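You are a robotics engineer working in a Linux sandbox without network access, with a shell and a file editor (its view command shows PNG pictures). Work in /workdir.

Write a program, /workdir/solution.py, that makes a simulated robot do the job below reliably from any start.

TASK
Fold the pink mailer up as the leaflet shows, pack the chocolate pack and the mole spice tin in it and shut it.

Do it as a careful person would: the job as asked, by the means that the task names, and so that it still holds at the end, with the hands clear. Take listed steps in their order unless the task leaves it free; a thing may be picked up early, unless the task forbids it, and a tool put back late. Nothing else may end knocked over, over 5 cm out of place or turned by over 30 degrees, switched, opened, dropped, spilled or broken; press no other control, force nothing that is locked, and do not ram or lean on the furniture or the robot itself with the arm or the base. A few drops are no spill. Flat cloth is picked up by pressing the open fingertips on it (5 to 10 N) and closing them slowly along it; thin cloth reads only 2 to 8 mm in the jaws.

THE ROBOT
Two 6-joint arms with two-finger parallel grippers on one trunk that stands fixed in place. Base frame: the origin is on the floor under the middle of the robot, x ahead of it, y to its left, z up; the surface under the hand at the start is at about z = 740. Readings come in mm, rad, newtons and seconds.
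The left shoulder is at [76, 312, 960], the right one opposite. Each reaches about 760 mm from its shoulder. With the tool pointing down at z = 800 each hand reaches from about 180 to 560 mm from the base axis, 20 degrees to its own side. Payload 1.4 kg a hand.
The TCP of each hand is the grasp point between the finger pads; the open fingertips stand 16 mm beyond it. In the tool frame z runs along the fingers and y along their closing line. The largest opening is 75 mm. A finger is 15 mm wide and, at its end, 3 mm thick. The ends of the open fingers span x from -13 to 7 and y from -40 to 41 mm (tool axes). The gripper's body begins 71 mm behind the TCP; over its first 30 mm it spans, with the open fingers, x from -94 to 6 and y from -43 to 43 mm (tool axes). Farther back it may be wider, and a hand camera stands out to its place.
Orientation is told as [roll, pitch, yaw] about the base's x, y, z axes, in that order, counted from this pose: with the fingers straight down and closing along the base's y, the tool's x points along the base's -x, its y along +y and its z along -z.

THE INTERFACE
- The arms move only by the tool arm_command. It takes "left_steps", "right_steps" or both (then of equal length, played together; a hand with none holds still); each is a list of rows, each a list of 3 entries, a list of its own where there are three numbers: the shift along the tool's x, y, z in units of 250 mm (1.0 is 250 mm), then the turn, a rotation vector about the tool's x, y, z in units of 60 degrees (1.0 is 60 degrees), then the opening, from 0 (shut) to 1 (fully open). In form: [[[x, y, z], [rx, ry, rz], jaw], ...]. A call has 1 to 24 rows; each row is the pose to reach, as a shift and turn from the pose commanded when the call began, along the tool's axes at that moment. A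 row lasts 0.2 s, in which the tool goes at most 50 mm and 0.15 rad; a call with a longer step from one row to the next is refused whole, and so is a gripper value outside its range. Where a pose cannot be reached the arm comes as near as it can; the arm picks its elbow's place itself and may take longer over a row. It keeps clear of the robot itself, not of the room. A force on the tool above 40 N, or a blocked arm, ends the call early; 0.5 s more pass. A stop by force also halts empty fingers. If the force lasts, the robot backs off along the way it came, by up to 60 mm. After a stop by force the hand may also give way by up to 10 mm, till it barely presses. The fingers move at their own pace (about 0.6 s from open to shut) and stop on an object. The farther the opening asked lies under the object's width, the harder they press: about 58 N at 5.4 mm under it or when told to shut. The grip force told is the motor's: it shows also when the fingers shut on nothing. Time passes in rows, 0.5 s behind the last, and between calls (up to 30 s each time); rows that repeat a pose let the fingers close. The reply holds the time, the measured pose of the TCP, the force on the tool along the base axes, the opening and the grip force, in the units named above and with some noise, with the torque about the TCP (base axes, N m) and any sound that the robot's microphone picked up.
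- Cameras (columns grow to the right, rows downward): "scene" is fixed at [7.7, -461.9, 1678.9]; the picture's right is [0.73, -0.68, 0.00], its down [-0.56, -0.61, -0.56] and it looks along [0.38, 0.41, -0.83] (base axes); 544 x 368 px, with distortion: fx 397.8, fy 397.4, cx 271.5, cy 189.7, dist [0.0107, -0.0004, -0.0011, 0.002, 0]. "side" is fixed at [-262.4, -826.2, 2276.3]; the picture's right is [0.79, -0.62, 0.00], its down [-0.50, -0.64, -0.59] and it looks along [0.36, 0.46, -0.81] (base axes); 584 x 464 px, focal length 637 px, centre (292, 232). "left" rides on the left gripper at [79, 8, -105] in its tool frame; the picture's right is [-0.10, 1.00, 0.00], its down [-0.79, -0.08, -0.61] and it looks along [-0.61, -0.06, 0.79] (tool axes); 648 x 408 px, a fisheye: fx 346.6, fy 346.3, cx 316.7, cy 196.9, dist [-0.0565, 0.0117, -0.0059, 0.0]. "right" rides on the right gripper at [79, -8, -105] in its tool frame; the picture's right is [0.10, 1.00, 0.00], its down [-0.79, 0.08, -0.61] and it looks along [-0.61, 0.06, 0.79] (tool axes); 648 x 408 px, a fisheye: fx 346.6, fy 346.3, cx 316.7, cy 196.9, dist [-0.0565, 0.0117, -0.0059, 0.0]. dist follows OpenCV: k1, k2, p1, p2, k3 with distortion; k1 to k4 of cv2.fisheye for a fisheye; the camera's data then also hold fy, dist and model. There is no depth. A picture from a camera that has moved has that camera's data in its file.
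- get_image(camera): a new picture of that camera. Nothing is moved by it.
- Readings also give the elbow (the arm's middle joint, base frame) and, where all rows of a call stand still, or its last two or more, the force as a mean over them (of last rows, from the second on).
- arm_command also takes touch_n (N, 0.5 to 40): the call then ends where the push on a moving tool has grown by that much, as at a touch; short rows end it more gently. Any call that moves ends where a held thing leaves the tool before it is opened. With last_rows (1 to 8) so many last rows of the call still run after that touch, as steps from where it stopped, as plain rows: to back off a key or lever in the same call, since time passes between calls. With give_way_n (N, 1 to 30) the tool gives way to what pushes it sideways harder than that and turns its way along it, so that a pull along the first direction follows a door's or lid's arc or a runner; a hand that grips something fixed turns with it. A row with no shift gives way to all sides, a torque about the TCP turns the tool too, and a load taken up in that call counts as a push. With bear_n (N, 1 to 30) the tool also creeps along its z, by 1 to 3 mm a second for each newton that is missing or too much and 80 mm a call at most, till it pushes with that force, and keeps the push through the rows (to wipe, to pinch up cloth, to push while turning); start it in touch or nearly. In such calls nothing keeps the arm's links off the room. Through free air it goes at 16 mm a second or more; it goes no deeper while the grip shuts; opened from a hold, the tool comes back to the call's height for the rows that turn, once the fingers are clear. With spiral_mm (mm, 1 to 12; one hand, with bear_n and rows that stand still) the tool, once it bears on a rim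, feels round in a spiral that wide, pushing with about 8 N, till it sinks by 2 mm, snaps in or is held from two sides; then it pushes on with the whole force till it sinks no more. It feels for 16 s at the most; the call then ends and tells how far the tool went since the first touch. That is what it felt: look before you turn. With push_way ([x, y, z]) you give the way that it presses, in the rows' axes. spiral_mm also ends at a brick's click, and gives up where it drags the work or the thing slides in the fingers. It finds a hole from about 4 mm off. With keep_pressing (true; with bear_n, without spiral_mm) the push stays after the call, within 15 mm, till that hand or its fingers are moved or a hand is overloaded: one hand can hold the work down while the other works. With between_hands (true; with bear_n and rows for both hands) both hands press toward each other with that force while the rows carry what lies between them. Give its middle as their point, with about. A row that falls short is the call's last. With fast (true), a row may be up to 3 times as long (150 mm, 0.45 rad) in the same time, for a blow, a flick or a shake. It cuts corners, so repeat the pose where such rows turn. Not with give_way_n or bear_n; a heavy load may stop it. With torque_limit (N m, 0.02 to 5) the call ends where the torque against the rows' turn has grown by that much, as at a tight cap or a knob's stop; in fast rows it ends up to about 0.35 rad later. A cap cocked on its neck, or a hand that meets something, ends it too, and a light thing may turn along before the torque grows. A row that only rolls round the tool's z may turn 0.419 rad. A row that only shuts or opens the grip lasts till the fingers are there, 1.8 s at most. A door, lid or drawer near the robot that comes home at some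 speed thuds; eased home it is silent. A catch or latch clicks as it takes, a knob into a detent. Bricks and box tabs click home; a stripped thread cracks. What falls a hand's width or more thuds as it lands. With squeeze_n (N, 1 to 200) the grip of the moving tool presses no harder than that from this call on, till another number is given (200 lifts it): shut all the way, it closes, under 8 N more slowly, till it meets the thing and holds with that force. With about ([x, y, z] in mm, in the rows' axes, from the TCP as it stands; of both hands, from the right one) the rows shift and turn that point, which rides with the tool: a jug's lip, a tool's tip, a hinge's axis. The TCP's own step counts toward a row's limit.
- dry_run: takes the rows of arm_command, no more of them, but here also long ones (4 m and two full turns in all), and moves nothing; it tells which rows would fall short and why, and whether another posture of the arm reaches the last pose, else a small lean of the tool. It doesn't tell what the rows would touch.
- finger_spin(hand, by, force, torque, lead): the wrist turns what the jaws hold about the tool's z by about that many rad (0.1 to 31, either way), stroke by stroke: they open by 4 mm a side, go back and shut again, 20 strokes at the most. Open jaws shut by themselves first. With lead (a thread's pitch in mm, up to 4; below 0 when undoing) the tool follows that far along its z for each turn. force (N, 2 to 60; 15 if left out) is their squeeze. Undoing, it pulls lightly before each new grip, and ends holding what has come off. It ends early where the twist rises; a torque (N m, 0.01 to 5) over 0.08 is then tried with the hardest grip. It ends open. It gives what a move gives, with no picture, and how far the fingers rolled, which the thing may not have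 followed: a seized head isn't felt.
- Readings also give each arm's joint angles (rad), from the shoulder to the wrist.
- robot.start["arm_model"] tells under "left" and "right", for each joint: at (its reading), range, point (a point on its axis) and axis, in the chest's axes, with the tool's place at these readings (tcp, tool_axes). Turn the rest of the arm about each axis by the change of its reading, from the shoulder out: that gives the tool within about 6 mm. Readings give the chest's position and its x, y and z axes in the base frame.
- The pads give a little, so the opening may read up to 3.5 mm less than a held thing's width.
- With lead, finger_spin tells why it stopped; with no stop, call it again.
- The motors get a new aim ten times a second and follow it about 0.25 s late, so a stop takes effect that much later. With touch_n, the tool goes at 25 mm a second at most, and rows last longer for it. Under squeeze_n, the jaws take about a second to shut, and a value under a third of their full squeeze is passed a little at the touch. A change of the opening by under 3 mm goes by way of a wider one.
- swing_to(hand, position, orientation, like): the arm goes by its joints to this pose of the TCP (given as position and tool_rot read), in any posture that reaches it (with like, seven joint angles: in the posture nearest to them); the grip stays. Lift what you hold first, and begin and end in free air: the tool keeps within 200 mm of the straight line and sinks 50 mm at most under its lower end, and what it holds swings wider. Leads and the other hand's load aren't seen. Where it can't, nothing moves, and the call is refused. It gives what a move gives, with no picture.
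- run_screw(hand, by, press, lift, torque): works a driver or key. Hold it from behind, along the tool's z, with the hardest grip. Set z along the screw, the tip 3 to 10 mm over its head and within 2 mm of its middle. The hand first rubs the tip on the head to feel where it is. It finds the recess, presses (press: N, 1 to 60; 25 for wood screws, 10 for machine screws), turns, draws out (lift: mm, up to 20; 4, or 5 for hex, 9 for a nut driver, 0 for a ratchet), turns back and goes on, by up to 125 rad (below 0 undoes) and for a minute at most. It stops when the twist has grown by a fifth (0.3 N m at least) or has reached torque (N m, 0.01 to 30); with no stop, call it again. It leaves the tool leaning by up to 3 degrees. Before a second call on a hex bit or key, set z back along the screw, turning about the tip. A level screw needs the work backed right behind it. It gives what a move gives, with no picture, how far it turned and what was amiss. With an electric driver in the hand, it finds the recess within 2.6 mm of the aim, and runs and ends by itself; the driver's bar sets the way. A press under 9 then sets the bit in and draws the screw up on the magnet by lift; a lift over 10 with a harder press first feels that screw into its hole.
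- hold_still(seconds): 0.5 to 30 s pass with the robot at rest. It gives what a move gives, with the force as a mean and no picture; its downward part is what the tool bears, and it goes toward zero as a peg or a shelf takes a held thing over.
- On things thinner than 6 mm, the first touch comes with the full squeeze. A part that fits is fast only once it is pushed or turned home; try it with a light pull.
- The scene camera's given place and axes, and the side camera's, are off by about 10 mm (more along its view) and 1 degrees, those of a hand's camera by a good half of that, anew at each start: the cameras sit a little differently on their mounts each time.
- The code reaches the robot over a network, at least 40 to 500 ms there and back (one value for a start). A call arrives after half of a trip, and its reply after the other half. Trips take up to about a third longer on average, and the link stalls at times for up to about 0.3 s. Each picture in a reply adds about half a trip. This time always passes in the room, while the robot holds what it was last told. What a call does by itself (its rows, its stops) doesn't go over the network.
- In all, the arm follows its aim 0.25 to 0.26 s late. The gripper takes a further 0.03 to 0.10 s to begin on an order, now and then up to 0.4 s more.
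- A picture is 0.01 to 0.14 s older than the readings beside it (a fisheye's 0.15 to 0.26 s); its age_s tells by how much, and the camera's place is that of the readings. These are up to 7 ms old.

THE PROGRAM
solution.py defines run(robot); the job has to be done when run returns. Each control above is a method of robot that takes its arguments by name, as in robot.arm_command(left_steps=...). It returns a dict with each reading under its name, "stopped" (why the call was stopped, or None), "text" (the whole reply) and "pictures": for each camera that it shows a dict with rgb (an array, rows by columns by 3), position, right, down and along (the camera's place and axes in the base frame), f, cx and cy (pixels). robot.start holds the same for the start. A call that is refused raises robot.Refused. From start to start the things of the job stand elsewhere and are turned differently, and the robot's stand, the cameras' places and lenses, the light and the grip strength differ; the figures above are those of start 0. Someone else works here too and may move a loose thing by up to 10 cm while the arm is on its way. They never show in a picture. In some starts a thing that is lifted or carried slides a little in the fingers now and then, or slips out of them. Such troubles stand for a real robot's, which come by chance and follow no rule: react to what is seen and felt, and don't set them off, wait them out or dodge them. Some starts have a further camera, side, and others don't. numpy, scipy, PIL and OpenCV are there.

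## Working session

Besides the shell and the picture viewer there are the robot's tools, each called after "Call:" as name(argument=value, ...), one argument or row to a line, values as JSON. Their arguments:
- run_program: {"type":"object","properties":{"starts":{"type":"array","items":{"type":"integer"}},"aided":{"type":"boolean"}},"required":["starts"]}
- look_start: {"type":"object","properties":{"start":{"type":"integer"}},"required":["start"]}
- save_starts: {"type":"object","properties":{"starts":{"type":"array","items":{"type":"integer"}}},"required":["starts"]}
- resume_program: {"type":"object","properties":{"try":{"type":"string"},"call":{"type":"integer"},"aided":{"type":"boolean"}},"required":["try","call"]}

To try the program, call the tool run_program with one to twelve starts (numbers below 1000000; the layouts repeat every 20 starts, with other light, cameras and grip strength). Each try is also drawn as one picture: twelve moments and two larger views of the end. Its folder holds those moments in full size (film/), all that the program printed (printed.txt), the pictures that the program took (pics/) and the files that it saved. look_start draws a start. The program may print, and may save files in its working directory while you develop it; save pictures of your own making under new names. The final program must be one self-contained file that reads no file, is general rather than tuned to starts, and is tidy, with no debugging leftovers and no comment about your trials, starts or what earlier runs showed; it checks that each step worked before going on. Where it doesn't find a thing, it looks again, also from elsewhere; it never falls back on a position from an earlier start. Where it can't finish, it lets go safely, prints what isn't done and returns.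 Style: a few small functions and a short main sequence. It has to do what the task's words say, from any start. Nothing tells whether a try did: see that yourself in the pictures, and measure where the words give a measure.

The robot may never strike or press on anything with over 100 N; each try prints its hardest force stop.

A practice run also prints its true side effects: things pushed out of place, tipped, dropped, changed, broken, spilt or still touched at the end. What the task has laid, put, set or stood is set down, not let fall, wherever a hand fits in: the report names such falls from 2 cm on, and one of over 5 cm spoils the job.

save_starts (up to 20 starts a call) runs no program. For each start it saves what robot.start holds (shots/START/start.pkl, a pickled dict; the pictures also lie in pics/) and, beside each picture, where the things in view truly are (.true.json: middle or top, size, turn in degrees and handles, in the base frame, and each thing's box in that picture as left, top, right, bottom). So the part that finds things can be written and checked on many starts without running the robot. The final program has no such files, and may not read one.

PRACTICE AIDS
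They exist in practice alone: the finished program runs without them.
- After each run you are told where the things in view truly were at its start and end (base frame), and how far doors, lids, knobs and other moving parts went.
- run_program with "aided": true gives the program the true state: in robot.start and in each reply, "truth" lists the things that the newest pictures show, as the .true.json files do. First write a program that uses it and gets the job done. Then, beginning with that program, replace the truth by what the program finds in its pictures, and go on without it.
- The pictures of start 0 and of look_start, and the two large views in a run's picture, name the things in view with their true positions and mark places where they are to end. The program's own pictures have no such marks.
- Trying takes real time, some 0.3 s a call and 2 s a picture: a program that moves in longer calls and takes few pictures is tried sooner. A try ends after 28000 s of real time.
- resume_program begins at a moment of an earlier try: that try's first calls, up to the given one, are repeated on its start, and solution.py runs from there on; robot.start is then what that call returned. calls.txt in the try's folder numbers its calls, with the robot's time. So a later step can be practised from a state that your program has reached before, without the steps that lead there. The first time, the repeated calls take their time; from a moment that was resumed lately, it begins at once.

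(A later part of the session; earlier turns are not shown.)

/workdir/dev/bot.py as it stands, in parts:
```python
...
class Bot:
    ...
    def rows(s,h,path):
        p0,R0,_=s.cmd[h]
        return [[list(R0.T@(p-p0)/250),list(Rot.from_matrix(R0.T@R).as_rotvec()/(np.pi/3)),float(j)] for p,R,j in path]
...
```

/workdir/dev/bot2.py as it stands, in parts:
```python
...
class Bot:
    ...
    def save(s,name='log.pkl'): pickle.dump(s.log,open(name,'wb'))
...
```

Call:
run_program(
  starts=[312,313,314,315,316,317,318,319],
  aided=false,
)

```text
start 312: the program ran to its end; ended at 1178 s after 687 calls; force stops 1, the hardest at 40 N; side effects: none; picture: runs/087_start312/film.png
truly, at the start (base frame, mm): pink mailer middle [298.0, 223.0, 741.0], turned -63.0 degrees; chocolate pack middle [496.0, 452.0, 750.0], turned 172.0 degrees; pink mailer inside top [302.0, 225.0, 743.0], turned -63.0 degrees; mole spice tin middle [416.0, -69.0, 750.0], turned 97.0 degrees; pink mailer left back ear middle [323.0, 356.0, 741.0], turned to 0.0 degrees (shut 90.0, open 0.0); pink mailer left outer wall middle [245.0, 331.0, 741.0], turned to -0.0 degrees (shut 90.0, open 0.0); pink mailer left wall top middle [229.0, 362.0, 741.0], turned to -0.0 degrees (shut 90.0, open 0.0); pink mailer left inner wall middle [214.0, 392.0, 741.0], turned to -0.0 degrees (shut 90.0, open 0.0); pink mailer left lid wing middle [401.0, 386.0, 741.0], turned to 0.0 degrees (shut 90.0, open 0.0); pink mailer back wall middle [373.0, 260.0, 741.0], turned to -0.0 degrees (shut 90.0, open 0.0); pink mailer left front ear middle [177.0, 283.0, 741.0], turned to -0.0 degrees (shut 90.0, open 0.0); pink mailer lid middle [446.0, 297.0, 741.0], turned to -0.0 degrees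 (shut 90.0, open 0.0); pink mailer front wall middle [224.0, 186.0, 741.0], turned to 0.0 degrees (shut 90.0, open 0.0); pink mailer right back ear middle [419.0, 164.0, 741.0], turned to 0.0 degrees (shut 90.0, open 0.0); pink mailer tuck flap middle [515.0, 332.0, 741.0], turned to -0.0 degrees (shut 90.0, open 0.0); masa trough middle [531.0, -532.0, 752.0], turned -82.0 degrees
truly, at the end (base frame, mm): pink mailer middle [411.0, 9.0, 741.0], turned -88.0 degrees; chocolate pack middle [419.0, 11.0, 753.0], turned 95.0 degrees; pink mailer inside top [415.0, 9.0, 743.0], turned -88.0 degrees; mole spice tin middle [409.0, 11.0, 773.0], turned 61.0 degrees; pink mailer left wall top middle [409.0, 94.0, 804.0], turned to 91.9 degrees (shut 90.0, open 0.0); pink mailer right wall top middle [413.0, -77.0, 804.0], turned to 93.9 degrees (shut 90.0, open 0.0); pink mailer left front ear middle [377.0, 93.0, 773.0], turned to 89.4 degrees (shut 90.0, open 0.0); pink mailer right front ear middle [382.0, -77.0, 773.0], turned to 89.4 degrees (shut 90.0, open 0.0); pink mailer left outer wall middle [408.0, 97.0, 773.0], turned to 89.6 degrees (shut 90.0, open 0.0); pink mailer right outer wall middle [413.0, -80.0, 773.0], turned to 89.6 degrees (shut 90.0, open 0.0); pink mailer right lid wing middle [414.0, -69.0, 779.0], turned to 89.1 degrees (shut 90.0, open 0.0); pink mailer left lid wing middle [410.0, 84.0, 779.0], turned to 95.1 degrees (shut 90.0, open 0.0); pink mailer left inner wall middle [409.0, 90.0, 774.0], turned to 87.4 degrees (shut 90.0, open 0.0); pink mailer right inner wall middle [413.0, -73.0, 773.0], turned to 85.5 degrees (shut 90.0, open 0.0); pink mailer left back ear middle [437.0, 94.0, 771.0], turned to 89.5 degrees (shut 90.0, open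 0.0); pink mailer right back ear middle [441.0, -76.0, 771.0], turned to 89.5 degrees (shut 90.0, open 0.0)
truly, parts that move: pink mailer left back ear turns from 90 (shut) to 0 (open) degrees: 0 at the start, -24.6 to 159.2 on the way, 89.5 at the end; pink mailer left outer wall turns from 90 (shut) to 0 (open) degrees: -0 at the start, -1.5 to 90.5 on the way, 89.6 at the end; pink mailer left wall top turns from 90 (shut) to 0 (open) degrees: -0 at the start, -0 to 93.4 on the way, 91.9 at the end; pink mailer left inner wall turns from 90 (shut) to 0 (open) degrees: -0 at the start, -0.1 to 112.8 on the way, 87.4 at the end; pink mailer left lid wing turns from 90 (shut) to 0 (open) degrees: 0 at the start, -10.4 to 168.8 on the way, 95.1 at the end; pink mailer back wall turns from 90 (shut) to 0 (open) degrees: -0 at the start, -0 to 145.3 on the way, 91.2 at the end; pink mailer left front ear turns from 90 (shut) to 0 (open) degrees: -0 at the start, -31.8 to 159.3 on the way, 89.4 at the end; pink mailer lid turns from 90 (shut) to 0 (open) degrees: -0 at the start, -9.2 to 91.5 on the way, 91.4 at the end

start 313: the program ran to its end; ended at 1166 s after 567 calls; force stops 0; side effects: none; picture: runs/087_start313/film.png
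truly, at the start (base frame, mm): pink mailer middle [328.0, -140.0, 741.0], turned -74.0 degrees; chocolate pack middle [453.0, 203.0, 750.0], turned 58.0 degrees; pink mailer inside top [331.0, -139.0, 743.0], turned -74.0 degrees; mole spice tin middle [558.0, -345.0, 750.0], turned -70.0 degrees; pink mailer right inner wall middle [379.0, -322.0, 741.0], turned to -0.0 degrees (shut 90.0, open 0.0); pink mailer right front ear middle [279.0, -266.0, 741.0], turned to -0.0 degrees (shut 90.0, open 0.0); pink mailer right wall top middle [370.0, -289.0, 741.0], turned to -0.0 degrees (shut 90.0, open 0.0); pink mailer right outer wall middle [361.0, -256.0, 741.0], turned to -0.0 degrees (shut 90.0, open 0.0); pink mailer left inner wall middle [276.0, 41.0, 741.0], turned to -0.0 degrees (shut 90.0, open 0.0); pink mailer front wall middle [248.0, -163.0, 741.0], turned to 0.0 degrees (shut 90.0, open 0.0); pink mailer left wall top middle [285.0, 9.0, 741.0], turned to -0.0 degrees (shut 90.0, open 0.0)
truly, at the end (base frame, mm): pink mailer middle [394.0, 2.0, 741.0], turned -89.0 degrees; pink mailer inside top [398.0, 2.0, 743.0], turned -89.0 degrees; mole spice tin middle [392.0, 2.0, 773.0], turned -64.0 degrees; pink mailer right wall top middle [396.0, -83.0, 804.0], turned to 93.9 degrees (shut 90.0, open 0.0); pink mailer left wall top middle [393.0, 88.0, 804.0], turned to 92.4 degrees (shut 90.0, open 0.0); pink mailer right front ear middle [364.0, -83.0, 773.0], turned to 89.7 degrees (shut 90.0, open 0.0); pink mailer left front ear middle [361.0, 87.0, 773.0], turned to 89.4 degrees (shut 90.0, open 0.0); pink mailer right outer wall middle [396.0, -86.0, 773.0], turned to 89.6 degrees (shut 90.0, open 0.0); pink mailer right lid wing middle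 [397.0, -74.0, 779.0], turned to 91.1 degrees (shut 90.0, open 0.0); pink mailer left outer wall middle [393.0, 91.0, 773.0], turned to 89.6 degrees (shut 90.0, open 0.0); pink mailer right inner wall middle [396.0, -79.0, 773.0], turned to 85.4 degrees (shut 90.0, open 0.0); pink mailer left lid wing middle [395.0, 77.0, 779.0], turned to 94.9 degrees (shut 90.0, open 0.0); pink mailer left inner wall middle [393.0, 84.0, 774.0], turned to 87.0 degrees (shut 90.0, open 0.0); pink mailer right back ear middle [424.0, -82.0, 771.0], turned to 89.7 degrees (shut 90.0, open 0.0); pink mailer left back ear middle [421.0, 88.0, 771.0], turned to 89.5 degrees (shut 90.0, open 0.0); pink mailer lid middle [395.0, 2.0, 802.0], turned to 91.3 degrees (shut 90.0, open 0.0)
truly, parts that move: pink mailer right inner wall turns from 90 (shut) to 0 (open) degrees: -0 at the start, -1.6 to 111.6 on the way, 85.4 at the end; pink mailer right front ear turns from 90 (shut) to 0 (open) degrees: -0 at the start, -27.9 to 167.8 on the way, 89.7 at the end; pink mailer right wall top turns from 90 (shut) to 0 (open) degrees: -0 at the start, -0 to 96.7 on the way, 93.9 at the end; pink mailer right outer wall turns from 90 (shut) to 0 (open) degrees: -0 at the start, -0.1 to 90.6 on the way, 89.6 at the end; pink mailer left inner wall turns from 90 (shut) to 0 (open) degrees: -0 at the start, -0.1 to 112.3 on the way, 87 at the end; pink mailer front wall turns from 90 (shut) to 0 (open) degrees: 0 at the start, 0 to 146.8 on the way, 85 at the end; pink mailer left wall top turns from 90 (shut) to 0 (open) degrees: -0 at the start, -0 to 96.7 on the way, 92.4 at the end; pink mailer left front ear turns from 90 (shut) to 0 (open) degrees: -0 at the start, -27.9 to 160.6 on the way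, 89.4 at the end

start 314: the program ran to its end; ended at 998 s after 529 calls; force stops 0; side effects: none; picture: runs/087_start314/film.png
truly, at the start (base frame, mm): pink mailer middle [340.0, 68.0, 741.0], turned -91.0 degrees; chocolate pack middle [599.0, 174.0, 750.0], turned -7.0 degrees; pink mailer inside top [344.0, 68.0, 743.0], turned -91.0 degrees; mole spice tin middle [492.0, -245.0, 750.0], turned 40.0 degrees; pink mailer left front ear middle [261.0, 177.0, 741.0], turned to -0.0 degrees (shut 90.0, open 0.0); pink mailer left outer wall middle [342.0, 188.0, 741.0], turned to -0.0 degrees (shut 90.0, open 0.0); pink mailer left wall top middle [343.0, 223.0, 741.0], turned to -0.0 degrees (shut 90.0, open 0.0); pink mailer front wall middle [258.0, 69.0, 741.0], turned to 0.0 degrees (shut 90.0, open 0.0); pink mailer left inner wall middle [343.0, 256.0, 741.0], turned to -0.0 degrees (shut 90.0, open 0.0); pink mailer left back ear middle [424.0, 174.0, 741.0], turned to 0.0 degrees (shut 90.0, open 0.0); pink mailer back wall middle [423.0, 66.0, 741.0], turned to -0.0 degrees (shut 90.0, open 0.0); pink mailer right front ear middle [257.0, -38.0, 741.0], turned to -0.0 degrees (shut 90.0, open 0.0); pink mailer left lid wing middle [506.0, 165.0, 741.0], turned to 0.0 degrees (shut 90.0, open 0.0); pink mailer right outer wall middle [338.0, -52.0, 741.0], turned to -0.0 degrees (shut 90.0, open 0.0); pink mailer lid middle [505.0, 65.0, 741.0], turned to -0.0 degrees (shut 90.0, open 0.0); pink mailer right back ear middle [420.0, -41.0, 741.0], turned to 0.0 degrees (shut 90.0, open 0.0)
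truly, at the end (base frame, mm): pink mailer middle [406.0, 4.0, 741.0], turned -90.0 degrees; chocolate pack middle [414.0, 4.0, 753.0], turned -90.0 degrees; mole spice tin middle [409.0, 4.0, 773.0], turned 28.0 degrees; pink mailer left wall top middle [406.0, 89.0, 804.0], turned to 93.2 degrees (shut 90.0, open 0.0); pink mailer right wall top middle [407.0, -81.0, 804.0], turned to 94.0 degrees (shut 90.0, open 0.0); pink mailer left front ear middle [374.0, 89.0, 773.0], turned to 89.4 degrees (shut 90.0, open 0.0); pink mailer right front ear middle [375.0, -81.0, 773.0], turned to 89.6 degrees (shut 90.0, open 0.0); pink mailer left outer wall middle [406.0, 93.0, 773.0], turned to 89.6 degrees (shut 90.0, open 0.0); pink mailer left lid wing middle [407.0, 81.0, 779.0], turned to 89.7 degrees (shut 90.0, open 0.0); pink mailer right outer wall middle [407.0, -84.0, 773.0], turned to 89.6 degrees (shut 90.0, open 0.0); pink mailer left inner wall middle [406.0, 86.0, 773.0], turned to 86.1 degrees (shut 90.0, open 0.0); pink mailer right lid wing middle [408.0, -72.0, 779.0], turned to 92.3 degrees (shut 90.0, open 0.0); pink mailer right inner wall middle [407.0, -77.0, 773.0], turned to 85.3 degrees (shut 90.0, open 0.0); pink mailer left back ear middle [434.0, 89.0, 771.0], turned to 89.5 degrees (shut 90.0, open 0.0); pink mailer right back ear middle [435.0, -81.0, 771.0], turned to 89.8 degrees (shut 90.0, open 0.0); pink mailer lid middle [406.0, 4.0, 802.0], turned to 91.4 degrees (shut 90.0, open 0.0)
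truly, parts that move: pink mailer left front ear turns from 90 (shut) to 0 (open) degrees: -0 at the start, -29.4 to 156.3 on the way, 89.4 at the end; pink mailer left outer wall turns from 90 (shut) to 0 (open) degrees: -0 at the start, -1.6 to 90.5 on the way, 89.6 at the end; pink mailer left wall top turns from 90 (shut) to 0 (open) degrees: -0 at the start, -0 to 96.8 on the way, 93.2 at the end; pink mailer front wall turns from 90 (shut) to 0 (open) degrees: 0 at the start, 0 to 147.4 on the way, 85 at the end; pink mailer left inner wall turns from 90 (shut) to 0 (open) degrees: -0 at the start, -0.1 to 111 on the way, 86.1 at the end; pink mailer left back ear turns from 90 (shut) to 0 (open) degrees: 0 at the start, -24.7 to 157.2 on the way, 89.5 at the end; pink mailer back wall turns from 90 (shut) to 0 (open) degrees: -0 at the start, -0 to 145.4 on the way, 91.2 at the end; pink mailer right front ear turns from 90 (shut) to 0 (open) degrees: -0 at the start, -29.3 to 162.5 on the way, 89.6 at the end

start 315: the program ran to its end; ended at 1005 s after 554 calls; force stops 0; side effects: none; picture: runs/087_start315/film.png
truly, at the start (base frame, mm): pink mailer middle [270.0, -3.0, 741.0], turned -54.0 degrees; chocolate pack middle [471.0, 317.0, 750.0], turned 20.0 degrees; pink mailer inside top [274.0, -1.0, 743.0], turned -54.0 degrees; mole spice tin middle [342.0, -289.0, 750.0], turned -33.0 degrees; pink mailer right front ear middle [268.0, -138.0, 741.0], turned to -0.0 degrees (shut 90.0, open 0.0); pink mailer front wall middle [204.0, -52.0, 741.0], turned to 0.0 degrees (shut 90.0, open 0.0); pink mailer right outer wall middle [341.0, -100.0, 741.0], turned to -0.0 degrees (shut 90.0, open 0.0); pink mailer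 right wall top middle [362.0, -128.0, 741.0], turned to -0.0 degrees (shut 90.0, open 0.0); pink mailer right inner wall middle [382.0, -155.0, 741.0], turned to -0.0 degrees (shut 90.0, open 0.0); pink mailer right back ear middle [400.0, -41.0, 741.0], turned to 0.0 degrees (shut 90.0, open 0.0); pink mailer back wall middle [337.0, 46.0, 741.0], turned to -0.0 degrees (shut 90.0, open 0.0); pink mailer left front ear middle [141.0, 36.0, 741.0], turned to -0.0 degrees (shut 90.0, open 0.0); pink mailer left outer wall middle [199.0, 94.0, 741.0], turned to -0.0 degrees (shut 90.0, open 0.0); pink mailer left back ear middle [272.0, 132.0, 741.0], turned to 0.0 degrees (shut 90.0, open 0.0); pink mailer right lid wing middle [462.0, 14.0, 741.0], turned to 0.0 degrees (shut 90.0, open 0.0); pink mailer left wall top middle [179.0, 122.0, 741.0], turned to -0.0 degrees (shut 90.0, open 0.0)
truly, at the end (base frame, mm): pink mailer middle [408.0, 4.0, 741.0], turned -89.0 degrees; chocolate pack middle [410.0, 4.0, 753.0], turned -89.0 degrees; pink mailer inside top [412.0, 4.0, 743.0], turned -89.0 degrees; mole spice tin middle [406.0, 4.0, 773.0], turned -74.0 degrees; pink mailer left wall top middle [407.0, 89.0, 804.0], turned to 93.0 degrees (shut 90.0, open 0.0); pink mailer right wall top middle [409.0, -82.0, 804.0], turned to 93.9 degrees (shut 90.0, open 0.0); pink mailer left front ear middle [375.0, 88.0, 773.0], turned to 89.4 degrees (shut 90.0, open 0.0); pink mailer right front ear middle [378.0, -82.0, 773.0], turned to 89.6 degrees (shut 90.0, open 0.0); pink mailer left outer wall middle [407.0, 92.0, 773.0], turned to 89.6 degrees (shut 90.0, open 0.0); pink mailer right outer wall middle [409.0, -85.0, 773.0], turned to 89.6 degrees (shut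 90.0, open 0.0); pink mailer right lid wing middle [411.0, -74.0, 779.0], turned to 89.1 degrees (shut 90.0, open 0.0); pink mailer left lid wing middle [408.0, 79.0, 779.0], turned to 94.8 degrees (shut 90.0, open 0.0); pink mailer left inner wall middle [407.0, 85.0, 773.0], turned to 86.3 degrees (shut 90.0, open 0.0); pink mailer right inner wall middle [409.0, -78.0, 773.0], turned to 85.4 degrees (shut 90.0, open 0.0); pink mailer left back ear middle [435.0, 89.0, 771.0], turned to 89.5 degrees (shut 90.0, open 0.0); pink mailer right back ear middle [437.0, -81.0, 771.0], turned to 89.5 degrees (shut 90.0, open 0.0)
truly, parts that move: pink mailer right front ear turns from 90 (shut) to 0 (open) degrees: -0 at the start, -27.9 to 157.1 on the way, 89.6 at the end; pink mailer front wall turns from 90 (shut) to 0 (open) degrees: 0 at the start, 0 to 146.8 on the way, 85 at the end; pink mailer right outer wall turns from 90 (shut) to 0 (open) degrees: -0 at the start, -0 to 90.5 on the way, 89.6 at the end; pink mailer right wall top turns from 90 (shut) to 0 (open) degrees: -0 at the start, -0 to 96 on the way, 93.9 at the end; pink mailer right inner wall turns from 90 (shut) to 0 (open) degrees: -0 at the start, -0 to 110.2 on the way, 85.4 at the end; pink mailer right back ear turns from 90 (shut) to 0 (open) degrees: 0 at the start, -10.5 to 162.7 on the way, 89.5 at the end; pink mailer back wall turns from 90 (shut) to 0 (open) degrees: -0 at the start, -0 to 145.2 on the way, 91.2 at the end; pink mailer left front ear turns from 90 (shut) to 0 (open) degrees: -0 at the start, -27.9 to 155.7 on the way, 89.4 at the end

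start 316: the program ran to its end; ended at 951 s after 551 calls; force stops 0; side effects: none; picture: runs/087_start316/film.png
truly, at the start (base frame, mm): pink mailer middle [317.0, 11.0, 741.0], turned -82.0 degrees; chocolate pack middle [565.0, 230.0, 750.0], turned 110.0 degrees; pink mailer inside top [321.0, 11.0, 743.0], turned -82.0 degrees; mole spice tin middle [509.0, -176.0, 750.0], turned 52.0 degrees; masa trough middle [581.0, -682.0, 752.0], turned -82.0 degrees; pink mailer left inner wall middle [291.0, 198.0, 741.0], turned to -0.0 degrees (shut 90.0, open 0.0); pink mailer right inner wall middle [344.0, -176.0, 741.0], turned to -0.0 degrees (shut 90.0, open 0.0); pink mailer left wall top middle [295.0, 164.0, 741.0], turned to -0.0 degrees (shut 90.0, open 0.0); pink mailer right wall top middle [339.0, -143.0, 741.0], turned to -0.0 degrees (shut 90.0, open 0.0); pink mailer left outer wall middle [300.0, 130.0, 741.0], turned to -0.0 degrees (shut 90.0, open 0.0); pink mailer left back ear middle [383.0, 129.0, 741.0], turned to 0.0 degrees (shut 90.0, open 0.0); pink mailer left front ear middle [221.0, 106.0, 741.0], turned to -0.0 degrees (shut 90.0, open 0.0)
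truly, at the end (base frame, mm): pink mailer middle [405.0, -2.0, 741.0], turned -91.0 degrees; chocolate pack middle [415.0, 0.0, 753.0], turned 88.0 degrees; pink mailer inside top [409.0, -2.0, 743.0], turned -91.0 degrees; mole spice tin middle [407.0, 0.0, 773.0], turned 30.0 degrees; pink mailer right wall top middle [403.0, -87.0, 804.0], turned to 94.1 degrees (shut 90.0, open 0.0); pink mailer left wall top middle [407.0, 83.0, 804.0], turned to 92.5 degrees (shut 90.0, open 0.0); pink mailer right front ear middle [372.0, -87.0, 773.0], turned to 89.4 degrees (shut 90.0, open 0.0); pink mailer left front ear middle [376.0, 84.0, 773.0], turned to 89.4 degrees (shut 90.0, open 0.0); pink mailer right outer wall middle [403.0, -91.0, 773.0], turned to 89.6 degrees (shut 90.0, open 0.0); pink mailer left outer wall middle [407.0, 86.0, 773.0], turned to 89.6 degrees (shut 90.0, open 0.0); pink mailer right lid wing middle [405.0, -80.0, 779.0], turned to 89.3 degrees (shut 90.0, open 0.0); pink mailer left lid wing middle [408.0, 74.0, 779.0], turned to 91.6 degrees (shut 90.0, open 0.0); pink mailer right inner wall middle [403.0, -84.0, 773.0], turned to 85.3 degrees (shut 90.0, open 0.0); pink mailer left inner wall middle [407.0, 79.0, 774.0], turned to 86.8 degrees (shut 90.0, open 0.0); pink mailer right back ear middle [432.0, -88.0, 771.0], turned to 89.5 degrees (shut 90.0, open 0.0); pink mailer left back ear middle [435.0, 82.0, 771.0], turned to 89.5 degrees (shut 90.0, open 0.0)
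truly, parts that move: pink mailer left inner wall turns from 90 (shut) to 0 (open) degrees: -0 at the start, -0.1 to 110.7 on the way, 86.8 at the end; pink mailer right inner wall turns from 90 (shut) to 0 (open) degrees: -0 at the start, -0 to 110.1 on the way, 85.3 at the end; pink mailer left wall top turns from 90 (shut) to 0 (open) degrees: -0 at the start, -0 to 96.5 on the way, 92.5 at the end; pink mailer right wall top turns from 90 (shut) to 0 (open) degrees: -0 at the start, -0 to 95.2 on the way, 94.1 at the end; pink mailer left outer wall turns from 90 (shut) to 0 (open) degrees: -0 at the start, -1.6 to 90.4 on the way, 89.6 at the end; pink mailer left back ear turns from 90 (shut) to 0 (open) degrees: 0 at the start, -24.6 to 161.3 on the way, 89.5 at the end; pink mailer left front ear turns from 90 (shut) to 0 (open) degrees: -0 at the start, -29 to 159.1 on the way, 89.4 at the end; pink mailer right front ear turns from 90 (shut) to 0 (open) degrees: -0 at the start, -28.8 to 158.7 on the way, 89.4 at the end

start 317: the program ran to its end; ended at 1032 s after 503 calls; force stops 0; side effects: none; picture: runs/087_start317/film.png
truly, at the start (base frame, mm): pink mailer middle [377.0, 90.0, 741.0], turned -78.0 degrees; chocolate pack middle [558.0, 370.0, 750.0], turned -118.0 degrees; pink mailer inside top [381.0, 91.0, 743.0], turned -78.0 degrees; mole spice tin middle [464.0, -211.0, 750.0], turned 14.0 degrees; pink mailer left inner wall middle [338.0, 275.0, 741.0], turned to -0.0 degrees (shut 90.0, open 0.0); masa trough middle [581.0, -582.0, 752.0], turned -82.0 degrees; pink mailer right inner wall middle [416.0, -94.0, 741.0], turned to -0.0 degrees (shut 90.0, open 0.0); pink mailer left wall top middle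 [345.0, 242.0, 741.0], turned to -0.0 degrees (shut 90.0, open 0.0); pink mailer right wall top middle [409.0, -61.0, 741.0], turned to -0.0 degrees (shut 90.0, open 0.0); pink mailer left outer wall middle [352.0, 208.0, 741.0], turned to -0.0 degrees (shut 90.0, open 0.0); pink mailer right front ear middle [319.0, -32.0, 741.0], turned to -0.0 degrees (shut 90.0, open 0.0)
truly, at the end (base frame, mm): pink mailer middle [403.0, 9.0, 741.0], turned -88.0 degrees; chocolate pack middle [414.0, 10.0, 753.0], turned 90.0 degrees; pink mailer inside top [407.0, 9.0, 743.0], turned -88.0 degrees; mole spice tin middle [405.0, 10.0, 773.0], turned -2.0 degrees; pink mailer left wall top middle [400.0, 94.0, 804.0], turned to 92.6 degrees (shut 90.0, open 0.0); pink mailer right wall top middle [405.0, -77.0, 804.0], turned to 93.9 degrees (shut 90.0, open 0.0); pink mailer left front ear middle [369.0, 93.0, 773.0], turned to 89.4 degrees (shut 90.0, open 0.0); pink mailer right front ear middle [374.0, -77.0, 773.0], turned to 89.4 degrees (shut 90.0, open 0.0); pink mailer right outer wall middle [406.0, -80.0, 773.0], turned to 89.6 degrees (shut 90.0, open 0.0); pink mailer left outer wall middle [400.0, 97.0, 773.0], turned to 89.6 degrees (shut 90.0, open 0.0); pink mailer left lid wing middle [402.0, 86.0, 779.0], turned to 89.0 degrees (shut 90.0, open 0.0); pink mailer right lid wing middle [407.0, -68.0, 779.0], turned to 91.2 degrees (shut 90.0, open 0.0); pink mailer left inner wall middle [401.0, 90.0, 774.0], turned to 86.8 degrees (shut 90.0, open 0.0); pink mailer right inner wall middle [405.0, -73.0, 773.0], turned to 85.5 degrees (shut 90.0, open 0.0); pink mailer right back ear middle [434.0, -76.0, 771.0], turned to 89.5 degrees (shut 90.0, open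 0.0); pink mailer left back ear middle [429.0, 94.0, 771.0], turned to 89.5 degrees (shut 90.0, open 0.0)
truly, parts that move: pink mailer left inner wall turns from 90 (shut) to 0 (open) degrees: -0 at the start, -0 to 110.4 on the way, 86.8 at the end; pink mailer right inner wall turns from 90 (shut) to 0 (open) degrees: -0 at the start, -0.1 to 110.7 on the way, 85.5 at the end; pink mailer left wall top turns from 90 (shut) to 0 (open) degrees: -0 at the start, -0 to 95 on the way, 92.6 at the end; pink mailer right wall top turns from 90 (shut) to 0 (open) degrees: -0 at the start, -0 to 96 on the way, 93.9 at the end; pink mailer left outer wall turns from 90 (shut) to 0 (open) degrees: -0 at the start, -1.2 to 90.4 on the way, 89.6 at the end; pink mailer right front ear turns from 90 (shut) to 0 (open) degrees: -0 at the start, -27.9 to 159.7 on the way, 89.4 at the end; pink mailer left front ear turns from 90 (shut) to 0 (open) degrees: -0 at the start, -27.9 to 154 on the way, 89.4 at the end; pink mailer front wall turns from 90 (shut) to 0 (open) degrees: 0 at the start, 0 to 146.9 on the way, 85 at the end

start 318: the program ran to its end; ended at 965 s after 548 calls; force stops 0; side effects: none; picture: runs/087_start318/film.png
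truly, at the start (base frame, mm): pink mailer middle [309.0, 75.0, 741.0], turned -103.0 degrees; chocolate pack middle [464.0, 222.0, 750.0], turned -88.0 degrees; pink mailer inside top [313.0, 74.0, 743.0], turned -103.0 degrees; mole spice tin middle [475.0, -247.0, 750.0], turned -95.0 degrees; pink mailer left outer wall middle [335.0, 192.0, 741.0], turned to -0.0 degrees (shut 90.0, open 0.0); pink mailer left back ear middle [412.0, 162.0, 741.0], turned to 0.0 degrees (shut 90.0, open 0.0); pink mailer left wall top middle [343.0, 226.0, 741.0], turned to -0.0 degrees (shut 90.0, open 0.0); pink mailer left inner wall middle [351.0, 259.0, 741.0], turned to -0.0 degrees (shut 90.0, open 0.0); pink mailer left front ear middle [253.0, 198.0, 741.0], turned to -0.0 degrees (shut 90.0, open 0.0); pink mailer back wall middle [390.0, 57.0, 741.0], turned to -0.0 degrees (shut 90.0, open 0.0); pink mailer left lid wing middle [491.0, 137.0, 741.0], turned to 0.0 degrees (shut 90.0, open 0.0); pink mailer front wall middle [228.0, 94.0, 741.0], turned to 0.0 degrees (shut 90.0, open 0.0); pink mailer lid middle [469.0, 39.0, 741.0], turned to -0.0 degrees (shut 90.0, open 0.0); pink mailer right back ear middle [365.0, -48.0, 741.0], turned to 0.0 degrees (shut 90.0, open 0.0); pink mailer right outer wall middle [282.0, -42.0, 741.0], turned to -0.0 degrees (shut 90.0, open 0.0); pink mailer right front ear middle [205.0, -11.0, 741.0], turned to -0.0 degrees (shut 90.0, open 0.0)
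truly, at the end (base frame, mm): pink mailer middle [408.0, 12.0, 741.0], turned -88.0 degrees; chocolate pack middle [417.0, 12.0, 753.0], turned -89.0 degrees; pink mailer inside top [412.0, 12.0, 743.0], turned -88.0 degrees; pink mailer left wall top middle [405.0, 97.0, 804.0], turned to 93.1 degrees (shut 90.0, open 0.0); pink mailer right wall top middle [411.0, -73.0, 804.0], turned to 94.1 degrees (shut 90.0, open 0.0); pink mailer left front ear middle [374.0, 96.0, 773.0], turned to 89.4 degrees (shut 90.0, open 0.0); pink mailer right front ear middle [380.0, -74.0, 773.0], turned to 89.6 degrees (shut 90.0, open 0.0); pink mailer left outer wall middle [405.0, 100.0, 773.0], turned to 89.6 degrees (shut 90.0, open 0.0); pink mailer left lid wing middle [407.0, 87.0, 779.0], turned to 93.4 degrees (shut 90.0, open 0.0); pink mailer right outer wall middle [411.0, -77.0, 773.0], turned to 89.6 degrees (shut 90.0, open 0.0); pink mailer left inner wall middle [406.0, 93.0, 773.0], turned to 86.3 degrees (shut 90.0, open 0.0); pink mailer right lid wing middle [412.0, -65.0, 779.0], turned to 91.8 degrees (shut 90.0, open 0.0); pink mailer right inner wall middle [411.0, -70.0, 773.0], turned to 85.3 degrees (shut 90.0, open 0.0); pink mailer left back ear middle [434.0, 98.0, 771.0], turned to 89.5 degrees (shut 90.0, open 0.0); pink mailer right back ear middle [439.0, -72.0, 771.0], turned to 89.9 degrees (shut 90.0, open 0.0); pink mailer lid middle [409.0, 12.0, 802.0], turned to 91.4 degrees (shut 90.0, open 0.0)
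truly, parts that move: pink mailer left outer wall turns from 90 (shut) to 0 (open) degrees: -0 at the start, -1.4 to 90.5 on the way, 89.6 at the end; pink mailer left back ear turns from 90 (shut) to 0 (open) degrees: 0 at the start, -23.7 to 158.9 on the way, 89.5 at the end; pink mailer left wall top turns from 90 (shut) to 0 (open) degrees: -0 at the start, -0 to 97.8 on the way, 93.1 at the end; pink mailer left inner wall turns from 90 (shut) to 0 (open) degrees: -0 at the start, -0 to 111.2 on the way, 86.3 at the end; pink mailer left front ear turns from 90 (shut) to 0 (open) degrees: -0 at the start, -27.9 to 156.6 on the way, 89.4 at the end; pink mailer back wall turns from 90 (shut) to 0 (open) degrees: -0 at the start, -0 to 145 on the way, 91.2 at the end; pink mailer left lid wing turns from 90 (shut) to 0 (open) degrees: 0 at the start, -9.4 to 169.1 on the way, 93.4 at the end; pink mailer front wall turns from 90 (shut) to 0 (open) degrees: 0 at the start, 0 to 147.2 on the way, 85 at the end

start 319: the program ran to its end; ended at 976 s after 549 calls; force stops 0; side effects: none; picture: runs/087_start319/film.png
truly, at the start (base frame, mm): pink mailer middle [359.0, 41.0, 741.0], turned -100.0 degrees; chocolate pack middle [511.0, 326.0, 750.0], turned 13.0 degrees; pink mailer inside top [363.0, 41.0, 743.0], turned -100.0 degrees; mole spice tin middle [571.0, -146.0, 750.0], turned -39.0 degrees; pink mailer right inner wall middle [326.0, -145.0, 741.0], turned to -0.0 degrees (shut 90.0, open 0.0); pink mailer right wall top middle [332.0, -111.0, 741.0], turned to -0.0 degrees (shut 90.0, open 0.0); pink mailer left inner wall middle [391.0, 227.0, 741.0], turned to -0.0 degrees (shut 90.0, open 0.0); masa trough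 middle [581.0, -582.0, 752.0], turned -82.0 degrees; pink mailer right outer wall middle [338.0, -77.0, 741.0], turned to -0.0 degrees (shut 90.0, open 0.0); pink mailer left wall top middle [385.0, 194.0, 741.0], turned to -0.0 degrees (shut 90.0, open 0.0)
truly, at the end (base frame, mm): pink mailer middle [399.0, 7.0, 741.0], turned -89.0 degrees; chocolate pack middle [408.0, 7.0, 753.0], turned -90.0 degrees; pink mailer inside top [403.0, 7.0, 743.0], turned -89.0 degrees; mole spice tin middle [395.0, 9.0, 773.0], turned -61.0 degrees; pink mailer right wall top middle [400.0, -78.0, 804.0], turned to 93.8 degrees (shut 90.0, open 0.0); pink mailer left wall top middle [397.0, 92.0, 804.0], turned to 93.0 degrees (shut 90.0, open 0.0); pink mailer right front ear middle [369.0, -78.0, 773.0], turned to 89.4 degrees (shut 90.0, open 0.0); pink mailer left front ear middle [366.0, 92.0, 773.0], turned to 89.4 degrees (shut 90.0, open 0.0); pink mailer right outer wall middle [400.0, -81.0, 773.0], turned to 89.6 degrees (shut 90.0, open 0.0); pink mailer right lid wing middle [401.0, -69.0, 779.0], turned to 90.9 degrees (shut 90.0, open 0.0); pink mailer left outer wall middle [397.0, 96.0, 773.0], turned to 89.6 degrees (shut 90.0, open 0.0); pink mailer right inner wall middle [400.0, -74.0, 773.0], turned to 85.5 degrees (shut 90.0, open 0.0); pink mailer left lid wing middle [399.0, 82.0, 779.0], turned to 95.6 degrees (shut 90.0, open 0.0); pink mailer left inner wall middle [397.0, 89.0, 773.0], turned to 86.4 degrees (shut 90.0, open 0.0); pink mailer right back ear middle [428.0, -77.0, 771.0], turned to 89.7 degrees (shut 90.0, open 0.0); pink mailer left back ear middle [426.0, 93.0, 771.0], turned to 89.5 degrees (shut 90.0, open 0.0)
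truly, parts that move: pink mailer right inner wall turns from 90 (shut) to 0 (open) degrees: -0 at the start, -0 to 111.7 on the way, 85.5 at the end; pink mailer right wall top turns from 90 (shut) to 0 (open) degrees: -0 at the start, -0 to 95.3 on the way, 93.8 at the end; pink mailer left inner wall turns from 90 (shut) to 0 (open) degrees: -0 at the start, -0 to 110.9 on the way, 86.4 at the end; pink mailer right outer wall turns from 90 (shut) to 0 (open) degrees: -0 at the start, -0 to 90.5 on the way, 89.6 at the end; pink mailer left wall top turns from 90 (shut) to 0 (open) degrees: -0 at the start, -0 to 96.9 on the way, 93 at the end; pink mailer left front ear turns from 90 (shut) to 0 (open) degrees: -0 at the start, -27.9 to 159.7 on the way, 89.4 at the end; pink mailer left outer wall turns from 90 (shut) to 0 (open) degrees: -0 at the start, -1.5 to 90.5 on the way, 89.6 at the end; pink mailer front wall turns from 90 (shut) to 0 (open) degrees: 0 at the start, 0 to 146.9 on the way, 85.7 at the end
```

```bash
cd /workdir; cat runs/087_*/printed.txt | wc -c; cat dev/rerun.py | head -50; cat dev/calls.py; awk '{ $1="";$2="";$3=""; print }' runs/086_start301/calls.txt | sort | uniq -c
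python3 - <<'E'
import glob
from PIL import Image, ImageDraw
def sheet(rows,out,w,h):
    im=Image.new('RGB',(w*len(rows[0]),h*len(rows)))
    for j,r in enumerate(rows):
        for i,f in enumerate(r):
            t=Image.open(f).convert('RGB').resize((w,h)); ImageDraw.Draw(t).text((4,4),f.split('_start')[1][:3]+' '+f.split('/')[-1][:-4],fill=(255,255,0)); im.paste(t,(i*w,j*h))
    im.save(out)
P={s:sorted(glob.glob(f'/workdir/runs/087_start{s}/pics/*.png'),key=lambda f:int(f.split('/')[-1].split('_')[0])) for s in range(312,320)}
S=list(P)
sheet([[P[s][k] for s in g] for g in (S[:4],S[4:]) for k in (-5,-1)],'/tmp/ends.png',389,245)
E
```

```text
0
"""replays an unaided try offline: perfect moves, recorded pictures. rerun.py RUN_startS"""
import sys,json,glob,os; sys.path.insert(0,'/workdir/dev')
from mock2 import Mock
from harness import *
import prog as P, harness as H
from PIL import Image
run_=sys.argv[1]; d='/workdir/runs/'+run_; os.chdir(d)
files=sorted((f for f in glob.glob('pics/*.png') if not f.startswith('pics/000')),key=lambda f:int(f[5:].split('_')[0]))
class R(Mock):
    def get_image(s,camera):
        f=files.pop(0); assert camera in f,(f,camera); H.log.say('  PIC',f[5:-4])
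        return dict(text='',stopped=None,pictures={camera:{**json.load(open(f[:-3]+'json')),'rgb':np.array(Image.open(f).convert('RGB'))}})
    def arm_command(s,squeeze_n=None,**k):
        r=Mock.arm_command(s,**k)
        if squeeze_n==22: r['text']='heard: click'
        return r
P.check_grip=lambda *a:None; Hand.level=property(lambda s:0.,lambda s,v:None); Hand.bear=lambda s:s.wait(1)
m=R(int(run_.split('start')[1])); m.last['t']=0
def body(c):
    P.prepare(c); P.fold_walls(c); P.fold_all_ears(c); P.fold_sides(c); P.pack_things(c); P.close_lid(c)
session(m,body)
import sys,re
L=[l.split() for l in open(f'/workdir/runs/{sys.argv[1]}/calls.txt') if l[0].isdigit() or l.strip()[0].isdigit()]
s=''.join({'arm_command':'.','get_image':'P','hold_still':'h','swing_to':'S'}[l[3]] for l in L)
for m in re.finditer(r'[^P]*P+',s):
    g=m.group(); print(f'{m.start()+1}@{float(L[m.start()][1]):.0f}:'+re.sub(r'\.{3,}',lambda k:f'({len(k.group())})',g),end=' ')
print()
    412    arm_command
     96    get_image
     24    hold_still
      6    swing_to
```

View /tmp/ends.png

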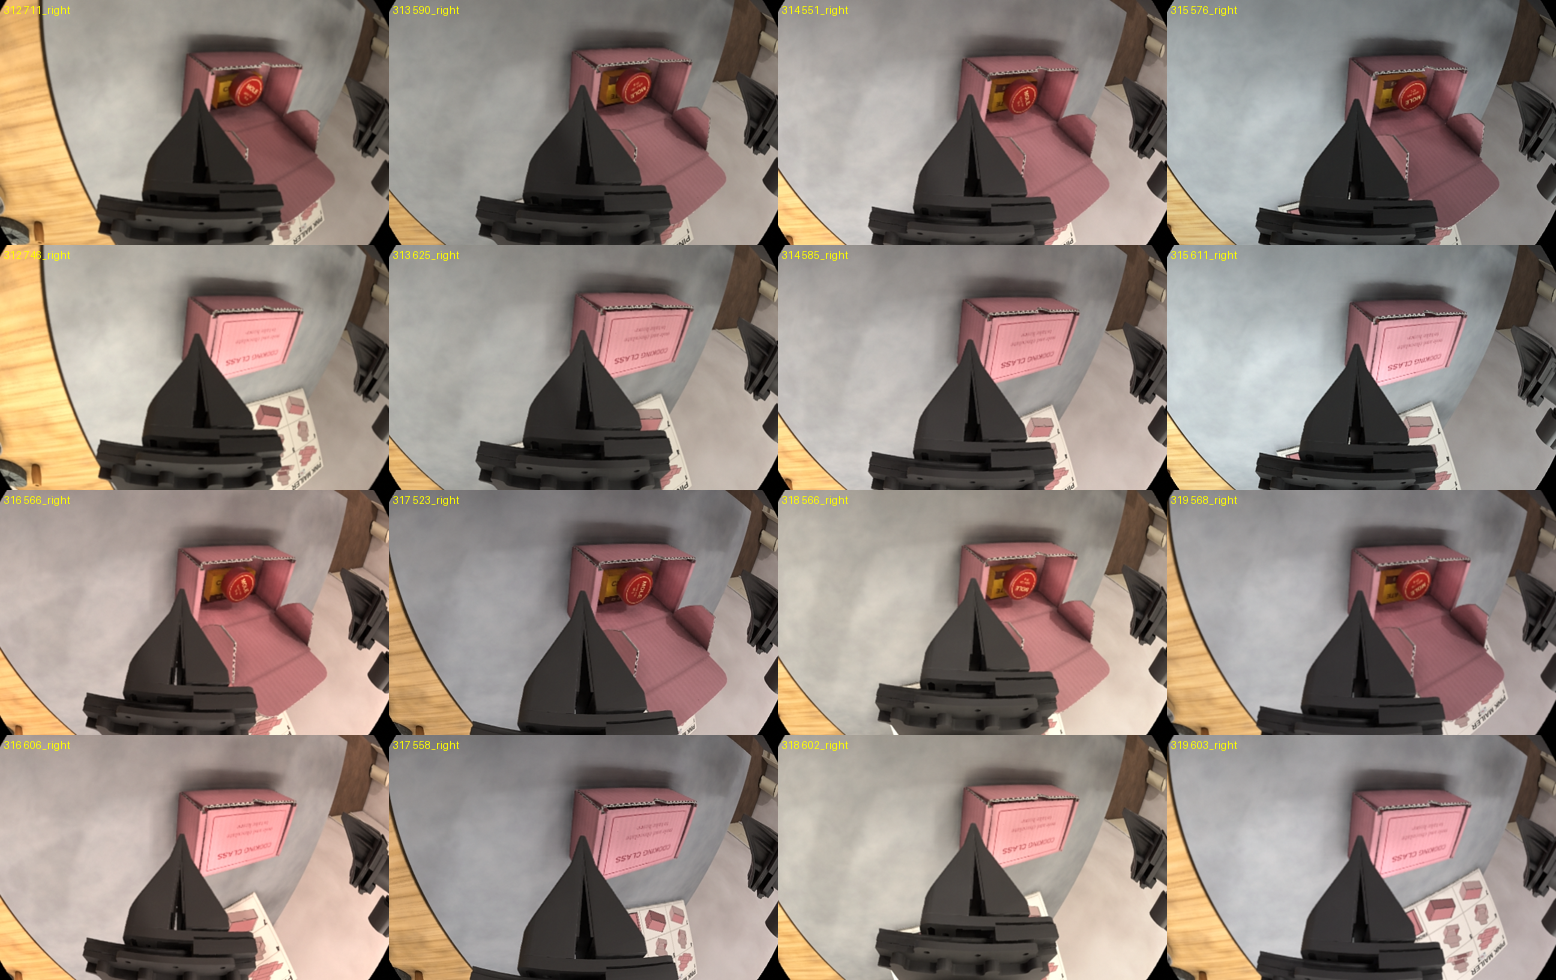

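```bash
cd /workdir && for d in runs/086_* runs/087_*; do r=${d#runs/}; echo -n "${r#*start}: "; python3 dev/calls.py $r | tr ' ' '\n' | awk -F'[@:]' '{ if ($3 ~ /hP$/) printf "%s ", $2; if ($3 ~ /SS/ && $2>5) printf "[S%s] ", $2 }'; echo; done; cmp solution.py runs/087_start319/solution.py && cmp solution.py runs/086_start300/solution.py && echo "solution.py = the file that was run"; grep -n "^import\|^from" solution.py; grep -n -i "start [0-9]\|trial run\|debug\|TODO\|/workdir" solution.py
```

```text
300: 46 56 61 64 89 93 750 755 760 765 795 801 
301: 50 60 66 70 96 100 [S584] [S720] 804 809 842 849 
302: 55 66 73 78 [S624] [S726] 863 868 905 912 
303: 49 58 63 69 73 76 744 749 780 786 
304: 48 58 63 67 92 96 735 740 745 778 784 
305: 43 52 58 62 685 690 718 724 
306: 44 54 60 64 90 93 [S554] 768 773 802 808 
307: 53 64 70 74 842 848 883 889 
308: 44 54 58 62 85 88 735 740 770 776 
309: 47 57 62 66 90 93 [S274] 780 785 818 824 
310: 46 55 60 67 70 [S445] 787 791 798 828 834 
311: 45 55 60 63 86 90 818 823 853 859 
312: 43 52 58 62 [S89] 911 916 945 951 
313: 52 63 70 74 850 856 862 868 903 908 914 
314: 47 57 62 66 91 95 771 776 808 814 
315: 46 55 60 65 69 93 97 727 732 763 769 
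316: 44 54 60 63 88 91 734 738 767 773 
317: 54 64 69 76 81 784 790 826 833 
318: 44 54 60 64 89 92 [S530] 705 709 740 746 
319: 45 54 60 63 86 89 715 720 750 756 
solution.py = the file that was run
4:from the front wall to the lid, v to the left, z up from the table. The hand cameras first
7:import re
8:from collections import namedtuple
10:import cv2
11:import numpy as np
12:from numpy.linalg import inv, norm
13:from scipy.ndimage import map_coordinates
14:from scipy.optimize import least_squares
15:from scipy.spatial.transform import Rotation
```

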